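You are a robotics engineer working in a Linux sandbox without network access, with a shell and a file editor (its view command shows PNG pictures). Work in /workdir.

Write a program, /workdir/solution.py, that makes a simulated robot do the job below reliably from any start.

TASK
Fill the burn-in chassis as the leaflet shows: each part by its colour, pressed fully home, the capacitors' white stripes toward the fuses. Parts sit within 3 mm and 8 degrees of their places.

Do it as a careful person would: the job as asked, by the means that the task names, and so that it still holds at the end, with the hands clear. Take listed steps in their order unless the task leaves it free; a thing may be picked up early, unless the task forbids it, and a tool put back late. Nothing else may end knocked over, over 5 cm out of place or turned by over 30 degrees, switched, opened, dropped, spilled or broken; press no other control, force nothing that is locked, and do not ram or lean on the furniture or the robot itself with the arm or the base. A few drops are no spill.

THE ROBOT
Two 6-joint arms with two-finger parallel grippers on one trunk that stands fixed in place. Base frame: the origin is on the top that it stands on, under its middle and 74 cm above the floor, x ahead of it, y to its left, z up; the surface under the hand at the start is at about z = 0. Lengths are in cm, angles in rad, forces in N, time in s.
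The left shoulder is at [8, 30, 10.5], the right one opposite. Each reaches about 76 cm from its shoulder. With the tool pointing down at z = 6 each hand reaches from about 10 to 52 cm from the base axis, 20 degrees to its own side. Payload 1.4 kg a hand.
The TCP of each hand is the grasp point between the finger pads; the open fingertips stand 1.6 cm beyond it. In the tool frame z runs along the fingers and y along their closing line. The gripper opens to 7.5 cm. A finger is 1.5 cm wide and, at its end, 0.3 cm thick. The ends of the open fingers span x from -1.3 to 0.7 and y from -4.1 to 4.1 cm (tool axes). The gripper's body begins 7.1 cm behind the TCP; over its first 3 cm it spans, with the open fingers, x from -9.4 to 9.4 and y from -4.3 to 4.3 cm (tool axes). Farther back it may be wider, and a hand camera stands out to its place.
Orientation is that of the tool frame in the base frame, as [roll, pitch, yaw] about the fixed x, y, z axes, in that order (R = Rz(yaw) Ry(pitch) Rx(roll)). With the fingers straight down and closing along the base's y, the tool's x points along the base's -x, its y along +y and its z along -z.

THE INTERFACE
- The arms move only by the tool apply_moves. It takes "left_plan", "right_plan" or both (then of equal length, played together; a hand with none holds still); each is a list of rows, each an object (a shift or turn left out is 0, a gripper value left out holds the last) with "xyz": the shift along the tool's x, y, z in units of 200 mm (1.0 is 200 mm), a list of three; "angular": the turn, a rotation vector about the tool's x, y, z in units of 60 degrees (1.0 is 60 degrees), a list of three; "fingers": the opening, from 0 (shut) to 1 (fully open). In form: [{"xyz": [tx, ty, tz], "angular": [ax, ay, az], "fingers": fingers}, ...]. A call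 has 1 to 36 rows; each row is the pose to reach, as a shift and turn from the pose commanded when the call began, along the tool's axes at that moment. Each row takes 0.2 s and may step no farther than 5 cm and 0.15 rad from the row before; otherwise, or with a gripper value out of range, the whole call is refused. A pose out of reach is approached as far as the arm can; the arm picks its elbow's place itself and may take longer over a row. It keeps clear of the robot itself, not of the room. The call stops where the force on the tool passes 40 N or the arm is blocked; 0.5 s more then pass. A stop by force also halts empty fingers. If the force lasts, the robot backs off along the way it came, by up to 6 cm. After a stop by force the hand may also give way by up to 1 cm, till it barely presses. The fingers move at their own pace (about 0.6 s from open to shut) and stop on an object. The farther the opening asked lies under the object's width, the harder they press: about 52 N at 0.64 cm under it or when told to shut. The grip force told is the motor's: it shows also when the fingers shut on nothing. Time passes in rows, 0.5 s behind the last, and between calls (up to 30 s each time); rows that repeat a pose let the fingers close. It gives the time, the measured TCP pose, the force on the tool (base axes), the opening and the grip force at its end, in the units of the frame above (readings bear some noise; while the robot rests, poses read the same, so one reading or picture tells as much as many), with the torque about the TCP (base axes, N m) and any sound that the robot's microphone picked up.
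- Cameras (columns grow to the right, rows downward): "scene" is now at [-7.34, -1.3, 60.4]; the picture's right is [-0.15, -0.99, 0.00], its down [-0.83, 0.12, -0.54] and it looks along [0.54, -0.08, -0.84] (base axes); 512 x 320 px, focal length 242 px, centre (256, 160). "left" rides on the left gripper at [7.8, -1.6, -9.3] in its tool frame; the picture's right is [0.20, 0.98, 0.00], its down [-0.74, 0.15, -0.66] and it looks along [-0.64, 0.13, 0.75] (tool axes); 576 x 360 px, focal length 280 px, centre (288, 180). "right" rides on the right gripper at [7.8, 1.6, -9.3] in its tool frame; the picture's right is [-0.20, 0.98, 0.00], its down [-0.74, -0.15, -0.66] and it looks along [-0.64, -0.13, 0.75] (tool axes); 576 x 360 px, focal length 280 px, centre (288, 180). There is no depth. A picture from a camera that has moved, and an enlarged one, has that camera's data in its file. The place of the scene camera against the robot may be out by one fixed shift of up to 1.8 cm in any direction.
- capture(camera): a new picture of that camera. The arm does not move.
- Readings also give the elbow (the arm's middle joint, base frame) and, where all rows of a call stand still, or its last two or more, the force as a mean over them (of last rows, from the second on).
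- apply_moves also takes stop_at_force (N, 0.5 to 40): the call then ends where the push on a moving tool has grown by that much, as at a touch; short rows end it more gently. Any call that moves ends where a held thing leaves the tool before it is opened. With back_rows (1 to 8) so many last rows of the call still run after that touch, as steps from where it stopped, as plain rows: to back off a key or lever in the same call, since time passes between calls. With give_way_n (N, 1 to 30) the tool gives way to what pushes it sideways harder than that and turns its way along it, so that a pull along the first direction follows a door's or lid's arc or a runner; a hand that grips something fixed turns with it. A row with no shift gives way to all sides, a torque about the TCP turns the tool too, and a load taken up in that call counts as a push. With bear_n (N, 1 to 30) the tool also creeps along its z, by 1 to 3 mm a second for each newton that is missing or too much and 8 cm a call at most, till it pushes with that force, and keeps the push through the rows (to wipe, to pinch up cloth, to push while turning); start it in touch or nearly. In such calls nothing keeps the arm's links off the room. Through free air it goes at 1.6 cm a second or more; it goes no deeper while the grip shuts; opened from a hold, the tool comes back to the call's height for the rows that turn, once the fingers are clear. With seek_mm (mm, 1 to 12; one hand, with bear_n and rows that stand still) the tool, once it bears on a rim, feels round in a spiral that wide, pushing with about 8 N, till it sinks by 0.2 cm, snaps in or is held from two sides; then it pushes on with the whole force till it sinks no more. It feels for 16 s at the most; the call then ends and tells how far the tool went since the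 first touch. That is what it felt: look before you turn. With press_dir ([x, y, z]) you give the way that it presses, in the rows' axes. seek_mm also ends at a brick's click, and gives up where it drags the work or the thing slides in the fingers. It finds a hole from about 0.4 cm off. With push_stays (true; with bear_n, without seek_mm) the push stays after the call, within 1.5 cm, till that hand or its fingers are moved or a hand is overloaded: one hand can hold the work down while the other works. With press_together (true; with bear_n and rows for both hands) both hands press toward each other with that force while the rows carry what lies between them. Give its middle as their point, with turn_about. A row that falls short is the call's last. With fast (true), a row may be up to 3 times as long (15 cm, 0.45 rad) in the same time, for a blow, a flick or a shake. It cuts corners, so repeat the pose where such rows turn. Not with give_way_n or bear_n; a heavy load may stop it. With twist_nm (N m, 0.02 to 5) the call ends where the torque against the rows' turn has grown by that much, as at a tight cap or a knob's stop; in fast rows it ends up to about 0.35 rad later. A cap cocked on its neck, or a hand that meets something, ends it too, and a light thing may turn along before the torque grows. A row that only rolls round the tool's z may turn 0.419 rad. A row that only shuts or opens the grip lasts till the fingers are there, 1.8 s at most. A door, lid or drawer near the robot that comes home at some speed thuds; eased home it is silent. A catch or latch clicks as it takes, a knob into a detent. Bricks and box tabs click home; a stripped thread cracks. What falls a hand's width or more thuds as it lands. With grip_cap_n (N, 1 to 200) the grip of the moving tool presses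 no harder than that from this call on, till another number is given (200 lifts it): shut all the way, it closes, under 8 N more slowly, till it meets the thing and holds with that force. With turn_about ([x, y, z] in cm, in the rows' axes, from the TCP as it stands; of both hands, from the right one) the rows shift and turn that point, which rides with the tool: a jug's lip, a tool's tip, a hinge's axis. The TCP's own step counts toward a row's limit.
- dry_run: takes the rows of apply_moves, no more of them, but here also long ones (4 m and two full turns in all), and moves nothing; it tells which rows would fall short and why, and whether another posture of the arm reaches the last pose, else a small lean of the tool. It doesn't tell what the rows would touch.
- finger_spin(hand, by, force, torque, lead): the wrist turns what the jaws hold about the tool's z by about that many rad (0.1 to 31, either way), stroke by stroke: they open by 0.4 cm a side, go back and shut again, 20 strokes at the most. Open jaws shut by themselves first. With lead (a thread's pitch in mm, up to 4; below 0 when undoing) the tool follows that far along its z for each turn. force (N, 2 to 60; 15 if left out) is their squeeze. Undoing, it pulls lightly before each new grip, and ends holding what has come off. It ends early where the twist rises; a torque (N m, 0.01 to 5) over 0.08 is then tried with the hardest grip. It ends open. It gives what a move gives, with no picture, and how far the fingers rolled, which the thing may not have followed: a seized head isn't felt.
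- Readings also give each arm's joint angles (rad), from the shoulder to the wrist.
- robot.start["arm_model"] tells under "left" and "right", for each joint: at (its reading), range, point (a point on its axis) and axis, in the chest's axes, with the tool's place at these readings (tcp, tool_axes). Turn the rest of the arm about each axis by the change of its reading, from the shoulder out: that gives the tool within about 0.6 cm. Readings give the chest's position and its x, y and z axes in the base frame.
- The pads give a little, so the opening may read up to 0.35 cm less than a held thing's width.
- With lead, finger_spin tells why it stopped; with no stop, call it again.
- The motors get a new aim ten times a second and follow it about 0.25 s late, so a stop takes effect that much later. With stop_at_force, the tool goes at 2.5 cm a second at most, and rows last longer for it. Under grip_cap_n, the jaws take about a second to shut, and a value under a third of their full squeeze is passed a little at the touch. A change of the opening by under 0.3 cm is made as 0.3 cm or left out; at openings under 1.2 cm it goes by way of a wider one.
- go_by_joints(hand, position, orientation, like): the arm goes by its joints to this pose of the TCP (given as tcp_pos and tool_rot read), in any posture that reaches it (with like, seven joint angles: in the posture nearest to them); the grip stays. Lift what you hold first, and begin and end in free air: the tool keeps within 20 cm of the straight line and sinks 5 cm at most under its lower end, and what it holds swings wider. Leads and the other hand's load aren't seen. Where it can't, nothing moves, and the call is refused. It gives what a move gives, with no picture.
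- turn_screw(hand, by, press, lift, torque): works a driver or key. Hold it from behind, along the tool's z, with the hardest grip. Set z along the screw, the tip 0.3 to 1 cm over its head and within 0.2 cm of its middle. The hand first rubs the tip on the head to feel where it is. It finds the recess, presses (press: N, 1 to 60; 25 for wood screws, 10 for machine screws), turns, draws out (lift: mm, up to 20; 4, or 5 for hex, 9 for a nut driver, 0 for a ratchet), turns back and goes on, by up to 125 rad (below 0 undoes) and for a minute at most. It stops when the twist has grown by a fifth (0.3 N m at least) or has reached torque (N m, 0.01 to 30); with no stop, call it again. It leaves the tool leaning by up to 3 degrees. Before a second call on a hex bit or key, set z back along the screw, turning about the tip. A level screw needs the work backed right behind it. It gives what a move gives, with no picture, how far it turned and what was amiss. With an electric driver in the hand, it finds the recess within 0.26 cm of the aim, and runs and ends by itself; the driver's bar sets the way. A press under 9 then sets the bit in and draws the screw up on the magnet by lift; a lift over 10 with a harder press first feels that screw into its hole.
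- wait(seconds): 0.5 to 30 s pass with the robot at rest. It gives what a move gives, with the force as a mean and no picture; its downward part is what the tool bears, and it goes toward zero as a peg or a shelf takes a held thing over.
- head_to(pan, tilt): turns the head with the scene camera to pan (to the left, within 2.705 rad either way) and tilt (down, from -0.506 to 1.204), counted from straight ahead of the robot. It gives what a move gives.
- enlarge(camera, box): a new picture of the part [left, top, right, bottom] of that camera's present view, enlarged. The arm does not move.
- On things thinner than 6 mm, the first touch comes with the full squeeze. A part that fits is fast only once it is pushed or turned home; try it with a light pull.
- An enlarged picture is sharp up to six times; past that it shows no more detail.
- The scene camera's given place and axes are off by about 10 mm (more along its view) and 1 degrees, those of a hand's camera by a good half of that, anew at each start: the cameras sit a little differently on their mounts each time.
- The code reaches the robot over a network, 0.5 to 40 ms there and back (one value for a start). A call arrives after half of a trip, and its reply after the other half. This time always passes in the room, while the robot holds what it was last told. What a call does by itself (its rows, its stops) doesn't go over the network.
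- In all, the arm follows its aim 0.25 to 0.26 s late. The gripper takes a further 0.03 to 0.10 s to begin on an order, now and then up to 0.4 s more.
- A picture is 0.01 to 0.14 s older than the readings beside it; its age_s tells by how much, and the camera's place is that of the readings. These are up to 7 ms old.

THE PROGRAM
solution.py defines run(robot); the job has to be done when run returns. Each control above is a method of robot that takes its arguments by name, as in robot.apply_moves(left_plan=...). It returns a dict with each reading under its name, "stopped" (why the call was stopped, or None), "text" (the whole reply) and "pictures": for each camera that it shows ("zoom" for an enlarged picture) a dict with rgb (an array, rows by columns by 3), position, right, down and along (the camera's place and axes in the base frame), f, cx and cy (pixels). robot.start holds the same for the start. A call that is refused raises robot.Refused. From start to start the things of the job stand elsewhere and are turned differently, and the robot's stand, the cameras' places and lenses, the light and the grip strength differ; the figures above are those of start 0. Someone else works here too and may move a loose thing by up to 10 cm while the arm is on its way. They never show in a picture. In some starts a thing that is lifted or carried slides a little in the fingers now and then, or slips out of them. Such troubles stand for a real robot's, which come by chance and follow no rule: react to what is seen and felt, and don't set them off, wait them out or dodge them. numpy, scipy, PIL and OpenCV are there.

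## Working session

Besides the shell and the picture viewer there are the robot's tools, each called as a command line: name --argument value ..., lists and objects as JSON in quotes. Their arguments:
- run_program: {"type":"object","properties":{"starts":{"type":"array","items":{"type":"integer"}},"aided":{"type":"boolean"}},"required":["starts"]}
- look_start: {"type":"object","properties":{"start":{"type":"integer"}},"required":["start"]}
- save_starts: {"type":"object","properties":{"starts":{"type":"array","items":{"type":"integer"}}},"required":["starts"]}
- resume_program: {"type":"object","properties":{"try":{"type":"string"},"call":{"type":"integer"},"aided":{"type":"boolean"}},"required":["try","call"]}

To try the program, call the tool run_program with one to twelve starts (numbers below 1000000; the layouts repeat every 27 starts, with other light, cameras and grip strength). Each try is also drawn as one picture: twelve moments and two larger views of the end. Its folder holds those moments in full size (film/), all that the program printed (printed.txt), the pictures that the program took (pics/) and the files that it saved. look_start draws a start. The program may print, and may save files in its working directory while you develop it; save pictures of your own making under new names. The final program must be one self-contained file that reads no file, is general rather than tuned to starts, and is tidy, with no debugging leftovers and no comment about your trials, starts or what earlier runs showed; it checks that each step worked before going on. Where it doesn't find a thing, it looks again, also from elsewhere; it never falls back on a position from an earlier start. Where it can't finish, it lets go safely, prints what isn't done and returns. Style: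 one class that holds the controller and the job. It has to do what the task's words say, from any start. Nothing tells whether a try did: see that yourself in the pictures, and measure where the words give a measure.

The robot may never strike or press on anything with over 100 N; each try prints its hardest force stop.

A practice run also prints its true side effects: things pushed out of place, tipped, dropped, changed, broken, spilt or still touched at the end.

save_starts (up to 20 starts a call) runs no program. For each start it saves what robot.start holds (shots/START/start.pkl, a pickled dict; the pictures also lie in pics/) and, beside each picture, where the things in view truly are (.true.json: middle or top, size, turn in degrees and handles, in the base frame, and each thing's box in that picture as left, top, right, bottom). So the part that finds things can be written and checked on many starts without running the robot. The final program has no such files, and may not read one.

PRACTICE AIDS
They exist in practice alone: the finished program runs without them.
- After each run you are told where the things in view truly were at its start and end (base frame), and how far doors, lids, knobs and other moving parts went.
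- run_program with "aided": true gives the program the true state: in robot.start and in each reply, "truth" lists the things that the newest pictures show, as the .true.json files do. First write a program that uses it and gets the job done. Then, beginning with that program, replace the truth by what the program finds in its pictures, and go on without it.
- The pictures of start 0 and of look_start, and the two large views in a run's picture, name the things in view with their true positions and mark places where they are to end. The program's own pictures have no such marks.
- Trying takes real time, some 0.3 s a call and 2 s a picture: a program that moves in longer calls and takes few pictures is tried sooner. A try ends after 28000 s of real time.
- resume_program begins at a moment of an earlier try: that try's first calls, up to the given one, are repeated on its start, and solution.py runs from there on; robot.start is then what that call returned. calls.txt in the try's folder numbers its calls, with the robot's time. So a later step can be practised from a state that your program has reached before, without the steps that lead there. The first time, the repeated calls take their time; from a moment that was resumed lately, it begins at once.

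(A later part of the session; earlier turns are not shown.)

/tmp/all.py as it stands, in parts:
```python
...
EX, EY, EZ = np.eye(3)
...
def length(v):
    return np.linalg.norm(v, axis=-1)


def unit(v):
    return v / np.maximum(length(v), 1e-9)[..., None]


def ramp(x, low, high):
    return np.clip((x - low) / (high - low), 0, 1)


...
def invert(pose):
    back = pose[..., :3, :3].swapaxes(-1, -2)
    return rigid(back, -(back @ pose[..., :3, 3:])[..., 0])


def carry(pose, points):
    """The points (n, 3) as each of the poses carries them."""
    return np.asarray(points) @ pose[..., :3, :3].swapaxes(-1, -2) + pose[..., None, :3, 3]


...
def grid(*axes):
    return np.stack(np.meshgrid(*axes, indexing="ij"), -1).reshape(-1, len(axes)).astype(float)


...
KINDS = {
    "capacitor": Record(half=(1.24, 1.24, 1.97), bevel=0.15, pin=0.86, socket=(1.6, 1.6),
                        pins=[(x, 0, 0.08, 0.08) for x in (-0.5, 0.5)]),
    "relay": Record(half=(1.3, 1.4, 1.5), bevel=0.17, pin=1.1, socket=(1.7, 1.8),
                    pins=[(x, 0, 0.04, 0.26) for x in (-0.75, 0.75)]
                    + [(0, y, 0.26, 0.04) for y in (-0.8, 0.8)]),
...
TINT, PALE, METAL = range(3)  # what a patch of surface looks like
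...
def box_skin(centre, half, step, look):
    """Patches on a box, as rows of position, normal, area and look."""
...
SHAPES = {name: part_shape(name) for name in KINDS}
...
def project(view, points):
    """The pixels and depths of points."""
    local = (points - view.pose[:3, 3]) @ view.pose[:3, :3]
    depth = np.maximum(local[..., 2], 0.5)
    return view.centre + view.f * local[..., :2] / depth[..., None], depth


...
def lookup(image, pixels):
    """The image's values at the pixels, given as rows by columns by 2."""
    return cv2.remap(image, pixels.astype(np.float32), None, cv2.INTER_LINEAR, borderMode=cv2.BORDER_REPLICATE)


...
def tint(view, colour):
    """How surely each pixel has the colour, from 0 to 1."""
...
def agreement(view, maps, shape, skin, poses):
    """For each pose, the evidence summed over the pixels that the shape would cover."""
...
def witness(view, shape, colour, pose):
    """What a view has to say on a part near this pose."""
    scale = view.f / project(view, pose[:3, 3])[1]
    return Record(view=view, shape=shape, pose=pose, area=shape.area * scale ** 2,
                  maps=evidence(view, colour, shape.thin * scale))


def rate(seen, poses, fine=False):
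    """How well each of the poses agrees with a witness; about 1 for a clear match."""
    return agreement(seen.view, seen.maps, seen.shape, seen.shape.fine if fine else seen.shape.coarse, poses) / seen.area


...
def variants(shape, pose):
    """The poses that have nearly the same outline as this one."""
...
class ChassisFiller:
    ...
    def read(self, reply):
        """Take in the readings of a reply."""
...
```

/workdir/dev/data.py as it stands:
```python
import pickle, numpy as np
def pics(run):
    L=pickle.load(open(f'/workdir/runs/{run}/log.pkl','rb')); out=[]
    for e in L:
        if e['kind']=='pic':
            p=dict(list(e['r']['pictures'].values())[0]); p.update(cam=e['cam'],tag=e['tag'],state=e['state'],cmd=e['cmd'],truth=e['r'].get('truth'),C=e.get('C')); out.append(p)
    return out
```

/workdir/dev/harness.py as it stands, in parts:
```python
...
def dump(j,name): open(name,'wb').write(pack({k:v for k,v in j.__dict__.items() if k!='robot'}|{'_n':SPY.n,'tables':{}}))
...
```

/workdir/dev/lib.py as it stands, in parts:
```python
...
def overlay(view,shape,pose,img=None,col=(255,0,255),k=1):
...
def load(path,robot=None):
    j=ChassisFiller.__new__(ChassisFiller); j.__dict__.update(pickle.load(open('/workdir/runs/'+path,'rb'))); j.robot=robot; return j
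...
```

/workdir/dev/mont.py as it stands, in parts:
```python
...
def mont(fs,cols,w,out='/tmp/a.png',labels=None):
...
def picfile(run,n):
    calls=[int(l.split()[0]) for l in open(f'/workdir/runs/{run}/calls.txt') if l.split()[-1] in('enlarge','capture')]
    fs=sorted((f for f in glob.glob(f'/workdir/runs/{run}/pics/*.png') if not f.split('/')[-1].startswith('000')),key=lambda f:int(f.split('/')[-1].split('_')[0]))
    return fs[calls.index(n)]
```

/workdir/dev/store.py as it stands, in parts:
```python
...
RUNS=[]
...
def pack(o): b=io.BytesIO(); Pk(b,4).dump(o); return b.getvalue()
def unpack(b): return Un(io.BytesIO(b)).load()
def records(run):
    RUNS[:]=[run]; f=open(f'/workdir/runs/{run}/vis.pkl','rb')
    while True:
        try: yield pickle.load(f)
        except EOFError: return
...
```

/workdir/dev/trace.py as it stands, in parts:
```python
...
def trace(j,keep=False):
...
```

```bash
cd /workdir
for s in 0 3 5 8 13 16; do echo "== $s"; grep -B1 -A1 "press 12" runs/025_start$s/out.txt | grep -v "press 12" | grep -v '^--' | cut -c1-130; grep '!!' runs/025_start$s/out.txt | cut -c1-200; done
```

```text
== 0
[ 139  194.6]     pins [ 0.98 -0.83  7.45 -0.05 -0.47  0.76] grip [0.65 0.   1.85] err [-0.02  0.02  0.05]
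[ 142  200.3]     pins [-0.66 -0.08 -7.13  1.11  1.53  0.31] grip [0.66 0.   1.83] err [ 0.1  -0.05  0.09]
[ 157  237.7]   !! apply_moves stopped in row 16 (left hand): the force on the tool passed its limit at 44 N (the readings are from after the stop); the commanded pose is now the measured one []
== 3
[  90  130.6]     pins [ 1.46  0.33  6.92  0.05 -1.48  0.07] grip [-0.14 -0.    1.06] err [ 0.19  0.03 -0.02]
[  93  136.3]     pins [  0.01   0.03 -14.72  -0.67   1.15   0.03] grip [-0.14  0.    1.06] err [ 0.14  0.03 -0.08]
[ 136  179.0]     pins [ 0.72  0.25  7.18 -0.67  0.41 -1.31] grip [-0.21 -0.02  1.59] err [0.08 0.04 0.02]
[ 139  184.8]     pins [-0.09  0.34 -5.67 -1.61  1.73 -0.5 ] grip [-0.19 -0.01  1.57] err [0.14 0.08 0.03]
== 5
[  95  133.7]     pins [ 0.57  0.74  4.41 -1.17  1.68 -0.63] grip [-0.02 -0.02  1.26] err [0.01 0.01 0.04]
[  98  139.4]     pins [ 0.28  0.22  0.83 -2.22  2.47 -0.5 ] grip [-0.02 -0.02  1.25] err [ 0.1  -0.01  0.08]
[ 113  149.8]     pins [ 0.32  1.17  6.05 -0.73  1.43 -1.4 ] grip [-0.04 -0.02  1.26] err [ 0.08  0.04 -0.1 ]
[ 116  155.5]     pins [-0.63  0.38 -6.02 -2.67  3.   -0.49] grip [-0.02 -0.02  1.21] err [ 0.13  0.02 -0.01]
[ 152  194.7]     pins [-0.67 -0.08 -9.86 -0.37  1.2   0.57] grip [-0.07 -0.02  1.18] err [-0.03 -0.1   0.11]
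[ 157  202.4]     pins [-0.65 -0.1  -9.89 -0.4   1.03 -0.34] grip [-0.06 -0.01  1.18] err [-0.03 -0.1   0.11]
[ 210  271.9]     pins [ 0.   -0.76  6.73  0.15  1.04 -0.17] grip [1.13 0.02 2.34] err [ 0.04 -0.08 -0.03]
[ 213  277.6]     pins [ 0.1  -0.14 -3.67  0.92  1.75 -0.11] grip [1.13 0.02 2.32] err [-0.02 -0.05 -0.07]
== 8
[  91  125.7]     pins [ 0.2   0.19  3.24 -1.7   2.8   0.17] grip [0.1  0.   1.47] err [ 0.   -0.03  0.12]
[  94  131.4]     pins [-1.26 -0.19 -5.79 -2.97  3.92  0.33] grip [0.09 0.   1.48] err [ 0.09 -0.03  0.11]
[ 129  167.2]     pins [-0.8   0.14 -9.57  0.4   0.6  -0.28] grip [ 0.03 -0.01  1.46] err [-0.06 -0.1   0.04]
[ 134  174.9]     pins [-0.72  0.17 -9.42  0.76  0.53  0.69] grip [ 0.04 -0.    1.45] err [-0.06 -0.11  0.06]
[ 187  246.0]     pins [ 0.83  0.04  5.36 -0.61  0.65  1.15] grip [0.8  0.01 1.82] err [ 0.01 -0.07  0.04]
[ 190  251.7]     pins [ 0.15 -1.24 -2.86 -1.62  1.54  0.7 ] grip [0.82 0.02 1.81] err [-0.02 -0.06  0.01]
== 13
[ 126  182.7]     pins [ 0.31  0.52  5.52 -0.34 -0.23 -2.  ] grip [0.67 0.01 2.3 ] err [ 0.02 -0.03  0.05]
[ 129  188.5]     pins [-0.94 -0.89 -6.75 -1.49  1.04 -1.79] grip [0.68 0.02 2.28] err [ 0.05 -0.03  0.12]
[ 246  345.4]     pins [ 0.13  0.61  5.05  0.89  0.54 -3.09] grip [ 0.93 -0.01  1.71] err [0.13 0.03 0.05]
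[ 249  351.1]     pins [-0.53  0.23 -2.15 -0.37  1.39 -1.93] grip [ 0.94 -0.01  1.7 ] err [0.1  0.04 0.03]
[ 280  390.6]     pins [ 0.76  0.35  4.39  0.55  0.13 -0.83] grip [0.01 0.   1.57] err [0.08 0.01 0.03]
[ 283  396.4]     pins [ -0.11  -0.21 -10.9   -1.39   2.03  -0.23] grip [ 0.   -0.    1.59] err [ 0.06  0.03 -0.  ]
[ 325  451.9]     pins [0.08 0.4  2.96 0.05 0.89 2.25] grip [ 0.12 -0.    1.4 ] err [0.13 0.04 0.1 ]
[ 328  457.6]     pins [-0.    0.32 -5.64 -0.73  1.74  0.91] grip [ 0.1  -0.    1.41] err [0.05 0.05 0.04]
[ 388  534.5]     pins [ 0.4   0.07  5.31  1.14 -0.05  1.1 ] grip [-0.31 -0.01  2.07] err [ 0.14 -0.03 -0.02]
[ 391  540.2]     pins [ 0.41  0.48 -5.06  0.49  0.88  0.98] grip [-0.3  -0.01  2.06] err [0.07 0.03 0.04]
== 16
[  97  134.8]     pins [ 1.19 -0.5   5.86 -0.53 -0.1   1.53] grip [-0.07 -0.01  0.9 ] err [ 0.12 -0.03  0.08]
[ 100  140.5]     pins [-0.31 -0.47 -8.37  0.11  2.62  0.55] grip [-0.08 -0.01  0.92] err [ 0.06 -0.05  0.05]
```

```bash
cd /workdir; sed -n '/SEAT/,$p' runs/025_start0/out.txt | cut -c1-150 | sed -n '1,34p'; echo; grep -A14 "\[ 246" runs/025_start13/out.txt | cut -c1-150;  grep -A14 "\[ 187" runs/025_start8/out.txt | cut -c1-150
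```

```text
[ 124  181.1] SEAT C1 left lean  19 roll   1 at [ 0.69 -0.01  1.79]
[ 127  185.7]   held lean  19 roll   0 at [ 0.67 -0.    1.81] score 0.67 share 0.97 moved 0.05
[ 127  185.7]        err [ 0.02  0.06 -0.12]
[ 130  188.4]     pins [-0.79  0.95  6.87  0.44 -0.11  0.32] grip [0.65 0.   1.85] err [ 0.02 -0.02  0.09]
[ 133  190.5]     pins [ 1.05 -0.93  6.98 -0.05 -0.38  0.78] grip [0.65 0.   1.85] err [-0.01  0.01  0.1 ]
[ 136  192.6]     pins [-0.04  0.45  1.    0.69  0.25  0.27] grip [0.66 0.   1.83] err [0.01 0.02 0.1 ]
[ 139  194.6]     pins [ 0.98 -0.83  7.45 -0.05 -0.47  0.76] grip [0.65 0.   1.85] err [-0.02  0.02  0.05]
[ 140  197.0]   press 12
[ 142  200.3]     pins [-0.66 -0.08 -7.13  1.11  1.53  0.31] grip [0.66 0.   1.83] err [ 0.1  -0.05  0.09]
[ 143  201.3]   press 27
[ 145  205.6]   proud 0.16 kin -0.06 err [ 0.1   0.1  -0.06]
[ 146  206.6]   press 31
[ 148  211.1]   proud 0.17 kin -0.03 err [ 0.1   0.1  -0.06]
[ 149  212.0]   press 34
[ 151  216.8]   proud 0.18 kin 0.00 err [ 0.    0.1  -0.06]
[ 151  216.8] ** Setback C1 the part does not go home
[ 152  218.8]   press -8
[ 153  221.7]   press -16
[ 154  225.2]   press -24
[ 155  229.3]   press -32
[ 156  233.8] ** Setback in backing off: the part is stuck
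[ 156  233.8] PUT left
[ 157  237.7]   !! apply_moves stopped in row 16 (left hand): the force on the tool passed its limit at 44 N (the readings are from after the stop); t
[ 158  238.4] Traceback (most recent call last):
  File "solution.py", line 2092, in guard
    try: f()
         ~^^
  File "solution.py", line 2164, in go
    one(j,s)
    ~~~^^^^^
  File "solution.py", line 2179, in one
    if a.held: j.put_down(a); j.survey()
               ~~~~~~~~~~^^^
  File "solution.py", line 2113, in g

[ 246  345.4]     pins [ 0.13  0.61  5.05  0.89  0.54 -3.09] grip [ 0.93 -0.01  1.71] err [0.13 0.03 0.05]
[ 247  347.8]   press 12
[ 249  351.1]     pins [-0.53  0.23 -2.15 -0.37  1.39 -1.93] grip [ 0.94 -0.01  1.7 ] err [0.1  0.04 0.03]
[ 252  354.7]   press 27
[ 254  359.1]   proud 0.06 kin -0.05 err [ 0.1  -0.   -0.05]
[ 258  362.6]   proud 0.05 kin 2.75 err [ 0.1  -0.   -0.05]
[ 258  362.6] DONE K1 err [ 0.1  -0.   -0.05]
[ 258  362.6] PICK J1 right red [ -6.93 -25.46   3.99] cost 0.00 onward 0.00 lean   0 roll -90 at [0.   0.   1.38] tilt 0 open 2.8
[ 260  367.5]   located red link [ -6.93 -25.55   4.07] [ 0.    0.01 -1.  ] m 0.79 err [ 0.07 -0.04  0.17]
[ 268  375.6]   closed right w 1.12 lean  -0 roll  90 at [0.1  0.   1.47] miss [-0.03  0.03  0.18]
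[ 270  377.5]   held lean  -0 roll  90 at [0.06 0.01 1.51] score 0.35 share 0.88 moved 0.07
[ 270  377.5]        err [ 0.08 -0.04  0.11]
[ 270  377.5] SEAT J1 right lean  -0 roll  90 at [0.06 0.01 1.51]
[ 274  385.7]   held lean  -1 roll  90 at [0.06 0.02 1.51] score 0.48 share 1.00 moved 0.05
[ 274  385.7]        err [ 0.05 -0.25  0.04]
[ 187  246.0]     pins [ 0.83  0.04  5.36 -0.61  0.65  1.15] grip [0.8  0.01 1.82] err [ 0.01 -0.07  0.04]
[ 188  248.4]   press 12
[ 190  251.7]     pins [ 0.15 -1.24 -2.86 -1.62  1.54  0.7 ] grip [0.82 0.02 1.81] err [-0.02 -0.06  0.01]
[ 193  255.2]   press 27
[ 195  259.5]   proud 0.12 kin 0.01 err [-0.1   0.   -0.06]
[ 196  260.4]   press 31
[ 198  264.9]   proud 0.13 kin 0.01 err [-0.1   0.   -0.06]
[ 199  265.9]   press 34
[ 201  270.6]   proud 0.13 kin 0.00 err [-0.1   0.   -0.06]
[ 201  270.6] ** Setback C1 the part does not go home
[ 202  272.6]   press -8
[ 203  275.6]   press -16
[ 204  279.1]   press -24
[ 205  283.3]   press -32
[ 206  287.8] ** Setback in backing off: the part is stuck
```

```bash
cd /workdir; sed -n '20,62p' runs/025_start13/out.txt | cut -c1-150; sed -n '122,138p' runs/025_start5/out.txt | cut -c1-150;  sed -n '140,157p' runs/025_start3/out.txt | cut -c1-150; cat > /tmp/a.py <<'E'
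exec(open('/workdir/dev/lib.py').read())
fs=[picfile('025_start13',n) for n in (135,139,161)]+[picfile('025_start5',n) for n in (336,)]+[picfile('025_start3',n) for n in (379,)]+[picfile('025_start0',n) for n in (74,)]
mont(fs,3,500)
E
python3 /tmp/a.py
```

```text
[ 105  167.0]        err [0.2  0.   0.25]
[ 108  169.9]     pins [-1.79  1.03  8.38 -0.64  0.53  0.26] grip [0.67 0.01 2.31] err [ 0.04 -0.07  0.04]
[ 111  172.1]     pins [ 0.32 -1.12  0.5  -1.37  0.37 -0.33] grip [0.68 0.01 2.3 ] err [ 0.05 -0.05  0.05]
[ 114  174.2]     pins [-2.61 -1.52  2.25 -1.41  0.78  1.23] grip [0.67 0.01 2.31] err [ 0.07 -0.09  0.02]
[ 117  176.3]     pins [-1.47 -0.99  1.47 -1.09  0.21  1.96] grip [0.66 0.01 2.32] err [ 0.06 -0.05  0.05]
[ 120  178.5]     pins [ 2.78  3.32  5.49 -0.16 -0.69  2.05] grip [0.65 0.01 2.33] err [ 0.05 -0.06  0.05]
[ 123  180.6]     pins [ 1.09  1.56  5.33 -0.45 -0.57  1.91] grip [0.66 0.01 2.32] err [ 0.08 -0.03  0.03]
[ 126  182.7]     pins [ 0.31  0.52  5.52 -0.34 -0.23 -2.  ] grip [0.67 0.01 2.3 ] err [ 0.02 -0.03  0.05]
[ 127  185.1]   press 12
[ 129  188.5]     pins [-0.94 -0.89 -6.75 -1.49  1.04 -1.79] grip [0.68 0.02 2.28] err [ 0.05 -0.03  0.12]
[ 130  189.5]   press 27
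[ 132  193.8]   proud 0.14 kin 0.05 err [ 0.1   0.   -0.06]
[ 133  194.8]   press 31
[ 135  199.4]   proud 0.11 kin 0.01 err [ 0.1   0.   -0.06]
[ 139  202.8] ** Setback C1 the sockets are not seen
[ 146  209.2] survey 13
[ 146  209.2] NOPLAN C1
[ 146  209.2] PICK K1 right orange [  0.89 -18.91   4.38] cost 0.06 onward 0.04 lean  15 roll 180 at [0.  0.  1.6] tilt 14 open 4.4
[ 148  216.7]   located orange relay [  0.95 -19.26   4.2 ] [ 0.03 -0.01 -1.  ] m 1.01 err [-0.03 -0.27  0.05]
[ 156  226.2]   closed right w 2.74 lean  15 roll  -0 at [-0.13  0.    0.89] miss [ 0.12 -0.    0.21]
[ 158  228.1]   held lean  17 roll   0 at [-0.27 -0.    1.04] score 0.74 share 0.96 moved 0.29
[ 158  228.1]        err [ 0.11 -0.15 -0.05]
[ 158  228.1] SEAT K1 right lean  17 roll   0 at [-0.27 -0.    1.04]
[ 161  232.2]   held lean-162 roll   0 at [-0.25  0.01  1.02] score 0.95 share 0.95 moved 4.01
[ 161  232.2]        err [ 0.1  -0.2   1.16]
[ 161  232.2] ** Setback K1 the part cannot be seated with this grip
[ 162  232.2]   held lean-162 roll   0 at [-0.25  0.01  1.01] score 0.96 share 0.98 moved 0.03
[ 162  232.2]        err [ 0.1  -0.19  1.17]
[ 162  232.2] PASS right cost 4.05
[ 162  232.2]   meeting [ 0.93 -1.03  1.36 -1.67 -0.2   1.46] lean -36 roll  90 at [-0.88  0.    1.66] room 0.49
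[ 164  236.5]   held lean-161 roll  -0 at [-0.25  0.03  1.01] score 0.86 share 0.93 moved 0.05
[ 164  236.5]        err [-0.1  -0.91  0.41]
[ 166  241.6]   offered [ 0.06  0.4   0.02 -0.35 -0.54 -1.27]
[ 168  243.0]   offered [-0.   -0.08 -0.08  0.1  -0.13 -0.25]
[ 174  250.2]   closed left w 2.54 lean -37 roll  90 at [-1.24  0.    1.55] miss [0.36 0.02 0.14]
[ 178  254.0]   held lean -35 roll  90 at [-1.4  -0.    2.08] score 0.37 share 1.00 moved 0.62
[ 178  254.0]        err [ 0.01 -1.15  0.41]
[ 179  259.9] PASS left cost 2.29
[ 179  259.9]   meeting [-0.91 -0.45  0.83 -1.24  0.37 -1.29] lean -90 roll   0 at [0.68 0.   1.1 ] room 0.96
[ 181  264.1]   held lean -36 roll  90 at [-1.37  0.    1.97] score 0.45 share 1.00 moved 0.16
[ 181  264.1]        err [ 0.84 -0.56 -0.55]
[ 183  268.1]   offered [-0.01 -0.06  0.02 -0.46 -0.78  0.63]
[ 185  269.6]   offered [ 0.04  0.05  0.06  0.04 -0.38 -0.31]
[ 318  402.1] PASS right cost 2.88
[ 318  402.1]   meeting [ 0.33 -0.28  0.63 -0.34 -0.9   1.35] lean 150 roll  90 at [-0.64  0.    1.57] room 0.63
[ 320  406.4]   held lean  73 roll-180 at [ 0.8  -0.    1.52] score 1.50 share 0.84 moved 0.07
[ 320  406.4]        err [ 0.04  0.04 -0.05]
[ 322  410.2]   offered [ 0.13  0.07 -0.01  1.71  0.43 -0.65]
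[ 324  411.4]   offered [-0.15  0.17  0.28  0.2  -0.02  0.24]
[ 329  417.6]   closed left w 1.12 lean 150 roll  90 at [-0.64  0.    1.47] miss [-0.02  0.09  0.11]
[ 333  421.7]   held lean 148 roll  90 at [-0.65 -0.02  1.64] score 0.20 share 0.77 moved 0.24
[ 333  421.7]        err [0.12 0.06 0.1 ]
[ 334  425.9] PASS left cost 2.05
[ 334  425.9]   meeting [-0.51 -0.87  0.95 -0.89  0.87  0.95] lean   0 roll 180 at [0.   0.   1.74] room 0.59
[ 336  430.5]   held lean 149 roll  90 at [-0.65 -0.01  1.6 ] score -0.03 share 0.67 moved 0.08
[ 336  430.5] ** Setback J1 the part is not seen in the fingers
[ 337  430.5]   held lean 149 roll  90 at [-0.69 -0.    1.67] score -0.07 share 0.67 moved 0.08
[ 337  430.5] ** Setback J1 the part is not seen in the fingers
[ 338  430.5]   held lean 149 roll  90 at [-0.69 -0.    1.67] score -0.05 share 0.63 moved 0.08
[ 338  430.5] ** Setback J1 the part is not seen in the fingers
[ 348  467.9]   held lean-149 roll  90 at [0.35 0.01 1.8 ] score 0.52 share 0.85 moved 0.06
[ 348  467.9]        err [ 0.18  0.03 -0.08]
[ 350  474.1]   offered [-0.18 -0.26  0.07  0.44 -0.68  0.69]
[ 352  475.9]   offered [-0.01  0.17  0.    0.61 -0.14  0.09]
[ 358  483.1]   closed right w 3.01 lean -36 roll   0 at [-0.88  0.    1.48] miss [ 0.08 -0.09 -0.  ]
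[ 362  486.8]   held lean -35 roll  -0 at [-1.17 -0.    2.08] score 0.34 share 0.95 moved 0.68
[ 362  486.8]        err [0.1  0.5  0.23]
[ 363  490.6] PASS right cost 2.59
[ 363  490.6]   meeting [ 0.79 -0.93  1.1  -1.05 -0.67 -0.44] lean 150 roll 180 at [-0.64  0.    1.57] room 0.72
[ 365  493.0]   held lean -35 roll   0 at [-1.27  0.01  2.17] score 0.30 share 0.83 moved 0.15
[ 365  493.0]        err [-0.05  0.69  0.08]
[ 367  497.4]   offered [ 0.23 -0.27  0.06  0.44 -0.16  0.38]
[ 369  498.8]   offered [-0.06  0.38  0.08  1.24 -0.06  0.11]
[ 375  506.0]   closed left w 3.02 lean 150 roll-180 at [-0.86  0.    1.47] miss [ 0.22 -0.04  0.11]
[ 379  509.8]   held lean 150 roll 180 at [-1.18  0.    2.07] score -0.11 share 0.57 moved 0.69
[ 379  509.8] ** Setback J2 the part is not seen in the fingers
[ 382  516.3]   held lean 149 roll 180 at [-1.34 -0.    2.4 ] score -0.26 share 0.28 moved 1.06
[ 382  516.3] ** Setback J2 the part is not seen in the fingers
```

View /tmp/a.png

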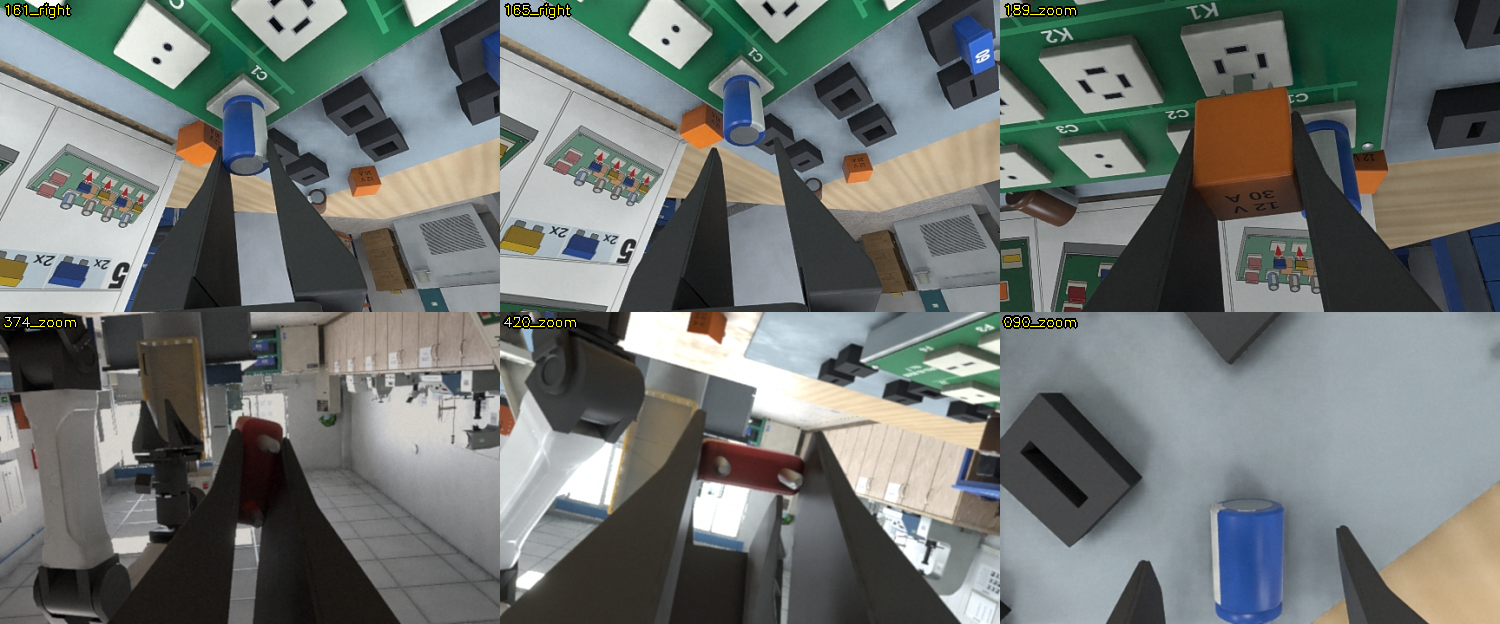

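```bash
cd /workdir; cat > dev/t11.py <<'E'
# collect (view, kind, colour, true-oriented pose) from recorded fits -> /tmp/ori.pkl (packed)
exec(open('/workdir/dev/lib.py').read())
import os
out=[]
for run in sys.argv[1:]:
    for kind,n,p in records(run):
        if kind=='seated_height': continue
        d=unpack(p); a=unpack(d['args'])
        if d['out'] is None or d['org'] is None or not d['truth']: continue
        if kind=='recognise':
            view,colour=a[0][0],a[2]; W=np.eye(4); width=None
            c=[t for t in d['truth'] if any(k in t['name'] for k in KINDS)]
            if not c: continue
            t=min(c,key=lambda t:length(np.array(t['centre'])-d['org']-d['out'][:3,3]))
            name=next(k for k in KINDS if k in t['name']); colour=t['name'].split()[0]
        else:
            view,part=a[:2]; name,colour=part.shape.name,part.colour; width=a[2] if kind=='fit_held' else None
            W=d['tools'][int(np.argmin(abs(np.array(d['widths'])-a[2])))] if kind=='fit_held' else np.eye(4)
        shape=SHAPES[name]; c=[t for t in d['truth'] if name in t['name'] and colour in t['name']]
        if not c: continue
        P=W@d['out']; t=min(c,key=lambda t:length(np.array(t['centre'])-d['org']-P[:3,3]))
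        V=variants(shape,np.eye(4)); 
        if name=='capacitor': V=V[[0,24]]
        e=length(carry(P@V,[[0,0,KINDS[name].pin/2]])[:,0]+d['org']-t['centre'])-1e-4*np.trace(V,0,1,2)
        k=e.argmin()
        out.append((run,kind,n,name,colour,e[k],bool(V[k][2,2]<.9),width,pack(view),d['out']@V[k],view.f,t.get('tilt')))
pickle.dump(out,open('/tmp/ori.pkl','wb')); print(len(out))
from collections import Counter
print(Counter((o[1],o[3],o[5]<.4,o[6]) for o in out))
E
python3 dev/t11.py 025_start{0,3,5,8,13,16}
```

```text
381
Counter({('recognise', 'fuse', np.True_, False): 40, ('fit_held', 'capacitor', np.True_, False): 40, ('fit_held', 'relay', np.True_, False): 38, ('fit_held', 'fuse', np.True_, False): 36, ('recognise', 'capacitor', np.True_, False): 31, ('fit_offered', 'capacitor', np.True_, False): 28, ('fit_held', 'link', np.True_, False): 25, ('recognise', 'relay', np.True_, False): 23, ('fit_offered', 'relay', np.True_, False): 20, ('recognise', 'link', np.True_, False): 18, ('fit_offered', 'link', np.True_, False): 11, ('recognise', 'fuse', np.False_, False): 8, ('fit_offered', 'relay', np.True_, True): 8, ('fit_held', 'link', np.False_, False): 7, ('fit_offered', 'fuse', np.False_, False): 7, ('fit_held', 'relay', np.True_, True): 6, ('recognise', 'link', np.False_, False): 5, ('fit_offered', 'link', np.False_, True): 5, ('recognise', 'capacitor', np.False_, False): 4, ('fit_offered', 'link', np.False_, False): 4, ('fit_held', 'fuse', np.False_, True): 3, ('recognise', 'relay', np.False_, True): 2, ('recognise', 'relay', np.False_, False): 2, ('recognise', 'relay', np.True_, True): 2, ('recognise', 'capacitor', np.False_, True): 2, ('fit_offered', 'capacitor', np.False_, False): 2, ('recognise', 'capacitor', np.True_, True): 1, ('recognise', 'link', np.False_,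 True): 1, ('fit_offered', 'fuse', np.True_, False): 1, ('fit_held', 'fuse', np.False_, False): 1})
```

```bash
cd /workdir; cat > dev/t12.py <<'E'
exec(open('/workdir/dev/lib.py').read())
D=pickle.load(open('/tmp/ori.pkl','rb')); R=[]; ims=[]; lab=[]
for run,kind,n,name,colour,e,flip,width,pv,pose,f,tilt in D:
    if e>.4: continue
    RUNS[:]=[run]; view=unpack(pv); shape=SHAPES[name]; V=variants(shape,np.eye(4))
    w=witness(view,shape,colour,pose); r=rate(w,pose@V,True); right=V[:,2,2]>.9
    if name=='relay': r=r-.0
    m=r[right].max()-r[~right].max(); R.append((kind,name,m))
    if m<-.02:
        k=np.flatnonzero(~right)[r[~right].argmax()]
        im=overlay(view,shape,pose@V[k]); c=project(view,pose[:3,3])[0]; s=int(view.f/project(view,pose[:3,3])[1]*3.2)
        im=cv2.getRectSubPix(im,(s*16//5,s*2),tuple(map(float,c))); ims.append(im); lab.append(f'{run[9:]}:{n} {kind[:6]} {m:.2f}')
for key in sorted({r[:2] for r in R}):
    m=np.array([r[2] for r in R if r[:2]==key]); print(key,len(m),np.percentile(m,[0,10,25,50,75]))
if ims: mont(ims[:30],5,300,labels=lab)
E
python3 dev/t12.py
```

```text
('fit_held', 'capacitor') 40 [0.08 0.18 0.26 0.34 0.42]
('fit_held', 'fuse') 36 [-0.06 -0.02  0.    0.02  0.03]
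('fit_held', 'link') 25 [-0.32 -0.31  0.01  0.04  0.12]
('fit_held', 'relay') 44 [-0.3  -0.22 -0.13 -0.04  0.02]
('fit_offered', 'capacitor') 28 [0.12 0.25 0.3  0.37 0.42]
('fit_offered', 'fuse') 1 [0.01 0.01 0.01 0.01 0.01]
('fit_offered', 'link') 11 [-0.07 -0.06 -0.01  0.05  0.09]
('fit_offered', 'relay') 28 [-0.17  0.    0.02  0.05  0.06]
('recognise', 'capacitor') 32 [-0.01  0.14  0.22  0.27  0.36]
('recognise', 'fuse') 40 [-0.02  0.07  0.13  0.21  0.86]
('recognise', 'link') 18 [0.05 0.09 0.12 0.16 0.44]
('recognise', 'relay') 25 [-0.5  -0.01  0.04  0.07  0.15]
```

View /tmp/a.png

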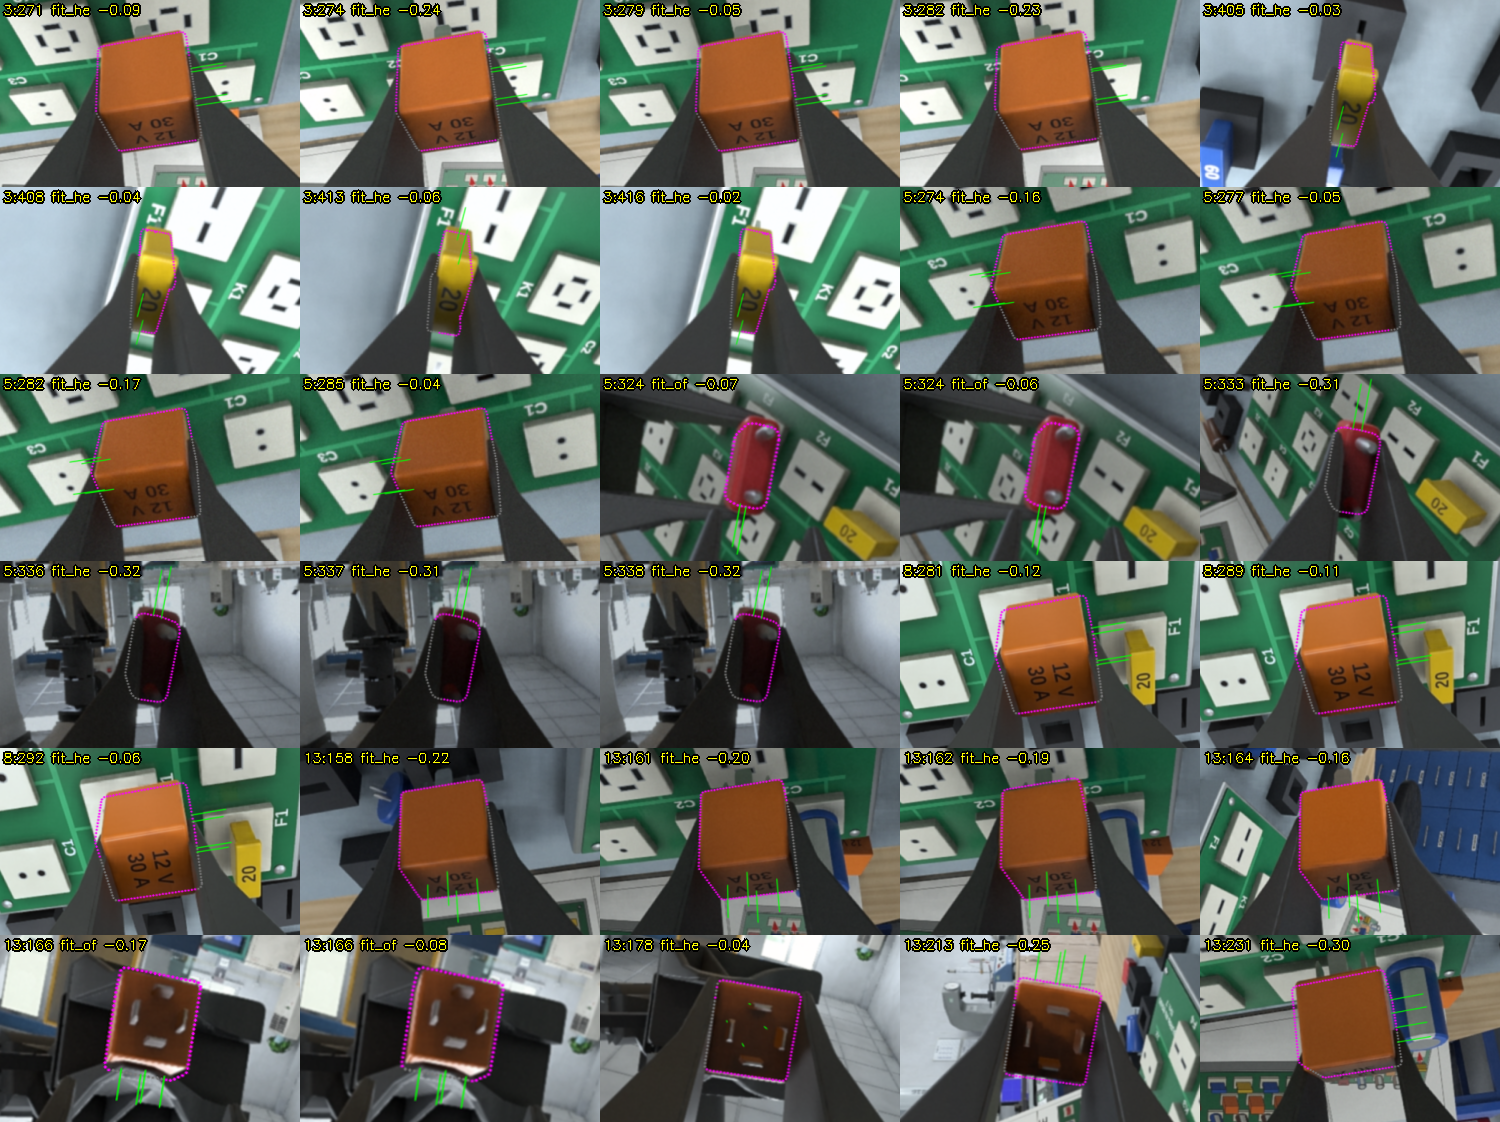

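```bash
cd /workdir; cat > /tmp/a.py <<'E'
exec(open('/workdir/dev/lib.py').read())
D=pickle.load(open('/tmp/ori.pkl','rb')); rows={}
rng=np.random.default_rng(0)
for i in rng.permutation(len(D)):
    run,kind,n,name,colour,e,flip,width,pv,pose,f,tilt=D[i]
    if e>.3 or name=='capacitor': continue
    RUNS[:]=[run]; h=SHAPES[name].half
    view=unpack(pv); eye=carry(invert(pose),[view.pose[:3,3]])[0]
    for s in (-1,1):
        if s*unit(eye-s*h[2]*EZ)[2]>.3 and len(rows.setdefault((name,s),[]))<28:
            g=grid(np.linspace(-1.7,1.7,100),np.linspace(-1.7,1.7,100),[s*h[2]]); px,z=project(view,carry(pose,g))
            im=lookup(view.rgb,px.reshape(100,100,2)); rows[name,s].append((im[...,::-1]*255).clip(0,255).astype(np.uint8))
out=[]
for k in sorted(rows):
    r=rows[k]; print(k,len(r)); r=r+[r[0]*0]*(28-len(r)); out+= [np.hstack(r[:14])]+([np.hstack(r[14:])] if len(rows[k])>14 else [])
cv2.imwrite('/tmp/a.png',np.vstack(out))
E
python3 /tmp/a.py
```

```text
('fuse', -1) 28
('fuse', 1) 3
('link', -1) 23
('link', 1) 15
('relay', -1) 28
('relay', 1) 16
```

View /tmp/a.png

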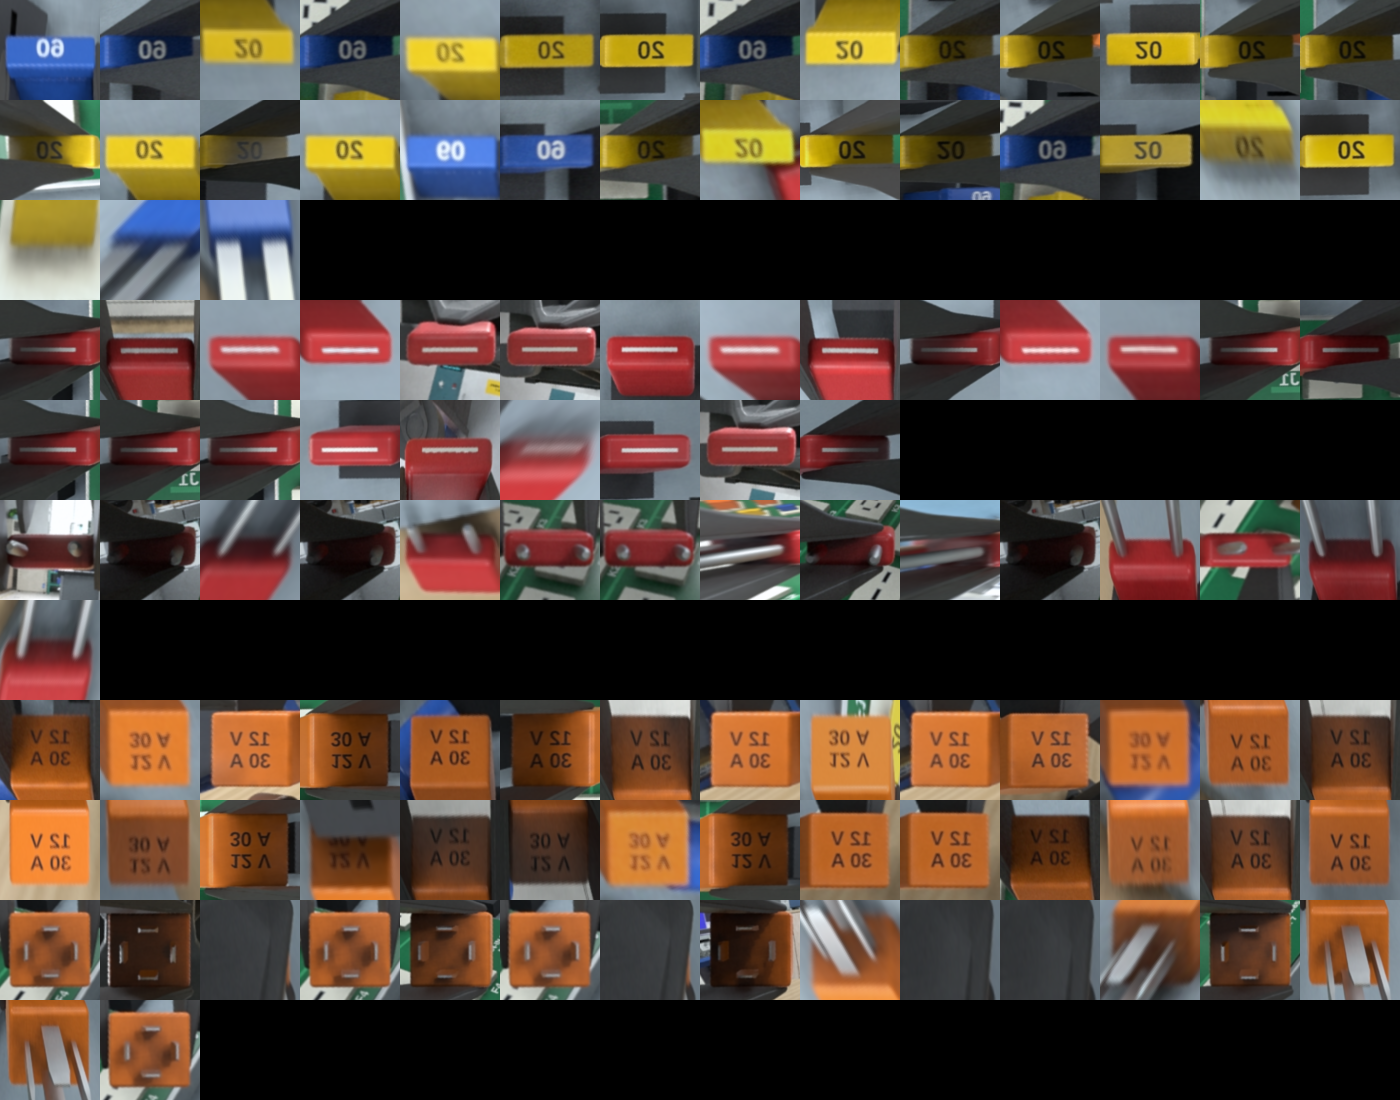

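```bash
cd /workdir; cat > dev/t13.py <<'E'
exec(open('/workdir/dev/lib.py').read())
D=pickle.load(open('/tmp/ori.pkl','rb')); X=[]
LABEL={'relay':(0.6,0.65),'fuse':(0.25,0.45),'link':(0.1,0.85)}
def ker(c): return np.ones([int(c/2)*2+3]*2,np.uint8)
for run,kind,n,name,colour,e,flip,width,pv,pose,f,tilt in D:
    if e>.45 or name=='capacitor': continue
    RUNS[:]=[run]; view=unpack(pv); shape=SHAPES[name]; V=variants(shape,np.eye(4)); P=pose@V
    if kind=='fit_held': keep=abs(P[:,1,2])<.7; P,V=P[keep],V[keep]
    scale=view.f/project(view,pose[:3,3])[1]
    _,s,v=cv2.split(view.hsv); own=tint(view,colour)
    closed=cv2.morphologyEx(own,cv2.MORPH_CLOSE,ker(shape.thin*scale)); hole=closed-own
    plain=ramp(s,.13,.07); grey=plain*ramp(v,.28,.4); thin=grey-cv2.morphologyEx(grey,cv2.MORPH_OPEN,ker(shape.thin*scale))
    low=view.rgb.min(2); 
    if colour in('orange','yellow'): ink=cv2.morphologyEx(v,cv2.MORPH_BLACKHAT,ker(.25*scale))
    else: ink=cv2.morphologyEx(low,cv2.MORPH_TOPHAT,ker(.25*scale))
    ink=cv2.dilate(ramp(ink/(v+.05),.06,.2),ker(.2*scale))
    top=ramp(cv2.morphologyEx(low,cv2.MORPH_TOPHAT,ker(shape.thin*scale))/(v+.05),.1,.3)
    out=1-closed
    pins=shape.fine[shape.fine[:,7]==METAL].copy()
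    lab=box_skin((0,0,0),(*LABEL[name],shape.half[2]),.1,TINT); lab=lab[lab[:,5]<0]; lab[:,6]*=1/lab[:,6].sum()
    sh=Record(**{**vars(shape),'gloss':0})
    def S(m,skin): return agreement(view,np.stack([m]*3).astype(np.float32),sh,skin,P)/scale**2
    pins[:,6]/=pins[:,6].sum()/4
    F=[S(m,pins) for m in (hole,closed,closed*top,out*thin,out,out*grey,out*top,out*ramp(s,.25,.45),out*ramp(v,.25,.12))]+[S(m,lab) for m in (ink,ink*0+1,ink*closed)]
    X.append((run,kind,n,name,np.array(F).T,V[:,2,2]>.9))
pickle.dump(X,open('/tmp/X.pkl','wb'))
E
python3 dev/t13.py; cat > dev/t14.py <<'E'
import pickle,numpy as np
from scipy.optimize import minimize
from scipy.special import logsumexp
np.set_printoptions(suppress=True,precision=2,linewidth=200)
X=pickle.load(open('/tmp/X.pkl','rb')); names='hole closed ctop othin out ogrey otop osat odark ink lab inkc'.split()
def fit(use,X):
    m=np.array([n in use.split() for n in names])
    def L(w): return sum(logsumexp(F[:,m]@w)-logsumexp(F[r][:,m]@w) for *_,F,r in X)+.01*w@w
    o=minimize(L,np.zeros(m.sum())); print(dict(zip(np.array(names)[m].tolist(),o.x.round(1).tolist())),'loss %.1f'%o.fun)
    M=[(x[1],x[3],(x[4][:,m]@o.x)[x[5]].max()-(x[4][:,m]@o.x)[~x[5]].max(),x[0],x[2]) for x in X]
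    return M
for use in (' '.join(names),'hole closed ctop othin out ogrey ink lab','closed ctop out otop osat ink lab','closed ctop out otop othin ink lab','closed ctop othin out ink lab'):
    M=fit(use,X)
    print('   ',[(k[0][4:8],k[1][:3],*np.percentile([m[2] for m in M if m[:2]==k],[0,20,50]).round(1).tolist()) for k in sorted({m[:2] for m in M})])
E
python3 dev/t14.py
```

```text
{'hole': 5.1, 'closed': -2.5, 'ctop': 3.2, 'othin': 5.7, 'out': -4.2, 'ogrey': -0.0, 'otop': 1.0, 'osat': -4.3, 'odark': 2.8, 'ink': 6.7, 'lab': -4.1, 'inkc': 1.9} loss 45.6
    [('held', 'fus', 3.1, 4.6, 4.8), ('held', 'lin', -0.7, 0.7, 5.5), ('held', 'rel', 0.2, 2.8, 5.2), ('offe', 'fus', 3.4, 3.4, 3.4), ('offe', 'lin', -2.5, 1.9, 3.6), ('offe', 'rel', -1.7, 0.8, 3.3), ('gnis', 'fus', 2.7, 5.4, 6.8), ('gnis', 'lin', -0.1, 3.9, 5.1), ('gnis', 'rel', -6.1, 3.3, 4.5)]
{'hole': 6.0, 'closed': -2.7, 'ctop': 2.6, 'othin': 6.0, 'out': -3.9, 'ogrey': 0.1, 'ink': 8.5, 'lab': -4.1} loss 47.6
    [('held', 'fus', 3.8, 4.4, 4.8), ('held', 'lin', -2.0, 0.3, 5.2), ('held', 'rel', 0.1, 2.8, 5.0), ('offe', 'fus', 3.4, 3.4, 3.4), ('offe', 'lin', -2.4, 1.9, 3.5), ('offe', 'rel', -1.7, 0.8, 3.0), ('gnis', 'fus', 2.0, 4.7, 6.1), ('gnis', 'lin', -0.2, 3.7, 5.1), ('gnis', 'rel', -6.6, 3.3, 4.5)]
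{'closed': -2.2, 'ctop': 8.1, 'out': -3.2, 'otop': 4.9, 'osat': -6.2, 'ink': 9.1, 'lab': -4.1} loss 49.7
    [('held', 'fus', 2.6, 4.6, 4.9), ('held', 'lin', -0.7, 0.9, 5.0), ('held', 'rel', 0.7, 2.8, 4.9), ('offe', 'fus', 3.2, 3.2, 3.2), ('offe', 'lin', -2.9, 2.1, 3.1), ('offe', 'rel', -2.0, 0.3, 2.9), ('gnis', 'fus', 2.9, 5.1, 5.9), ('gnis', 'lin', -0.4, 2.8, 5.0), ('gnis', 'rel', -6.6, 3.7, 4.4)]
{'closed': -2.4, 'ctop': 7.7, 'othin': 4.8, 'out': -3.9, 'otop': 1.4, 'ink': 8.9, 'lab': -4.1} loss 48.3
    [('held', 'fus', 3.7, 4.4, 4.9), ('held', 'lin', -2.0, 0.3, 5.1), ('held', 'rel', 0.6, 2.5, 4.8), ('offe', 'fus', 3.5, 3.5, 3.5), ('offe', 'lin', -2.4, 1.6, 2.9), ('offe', 'rel', -1.8, 0.7, 3.0), ('gnis', 'fus', 2.1, 5.1, 6.3), ('gnis', 'lin', -0.1, 3.8, 5.0), ('gnis', 'rel', -6.7, 3.5, 4.7)]
{'closed': -2.6, 'ctop': 7.7, 'othin': 6.0, 'out': -3.8, 'ink': 8.8, 'lab': -4.1} loss 48.6
    [('held', 'fus', 3.7, 4.4, 4.9), ('held', 'lin', -2.2, 0.3, 5.2), ('held', 'rel', 0.6, 2.6, 5.0), ('offe', 'fus', 3.5, 3.5, 3.5), ('offe', 'lin', -2.3, 1.6, 2.9), ('offe', 'rel', -1.7, 0.8, 3.0), ('gnis', 'fus', 1.9, 4.8, 6.0), ('gnis', 'lin', -0.1, 3.7, 5.1), ('gnis', 'rel', -6.6, 3.4, 4.8)]
```

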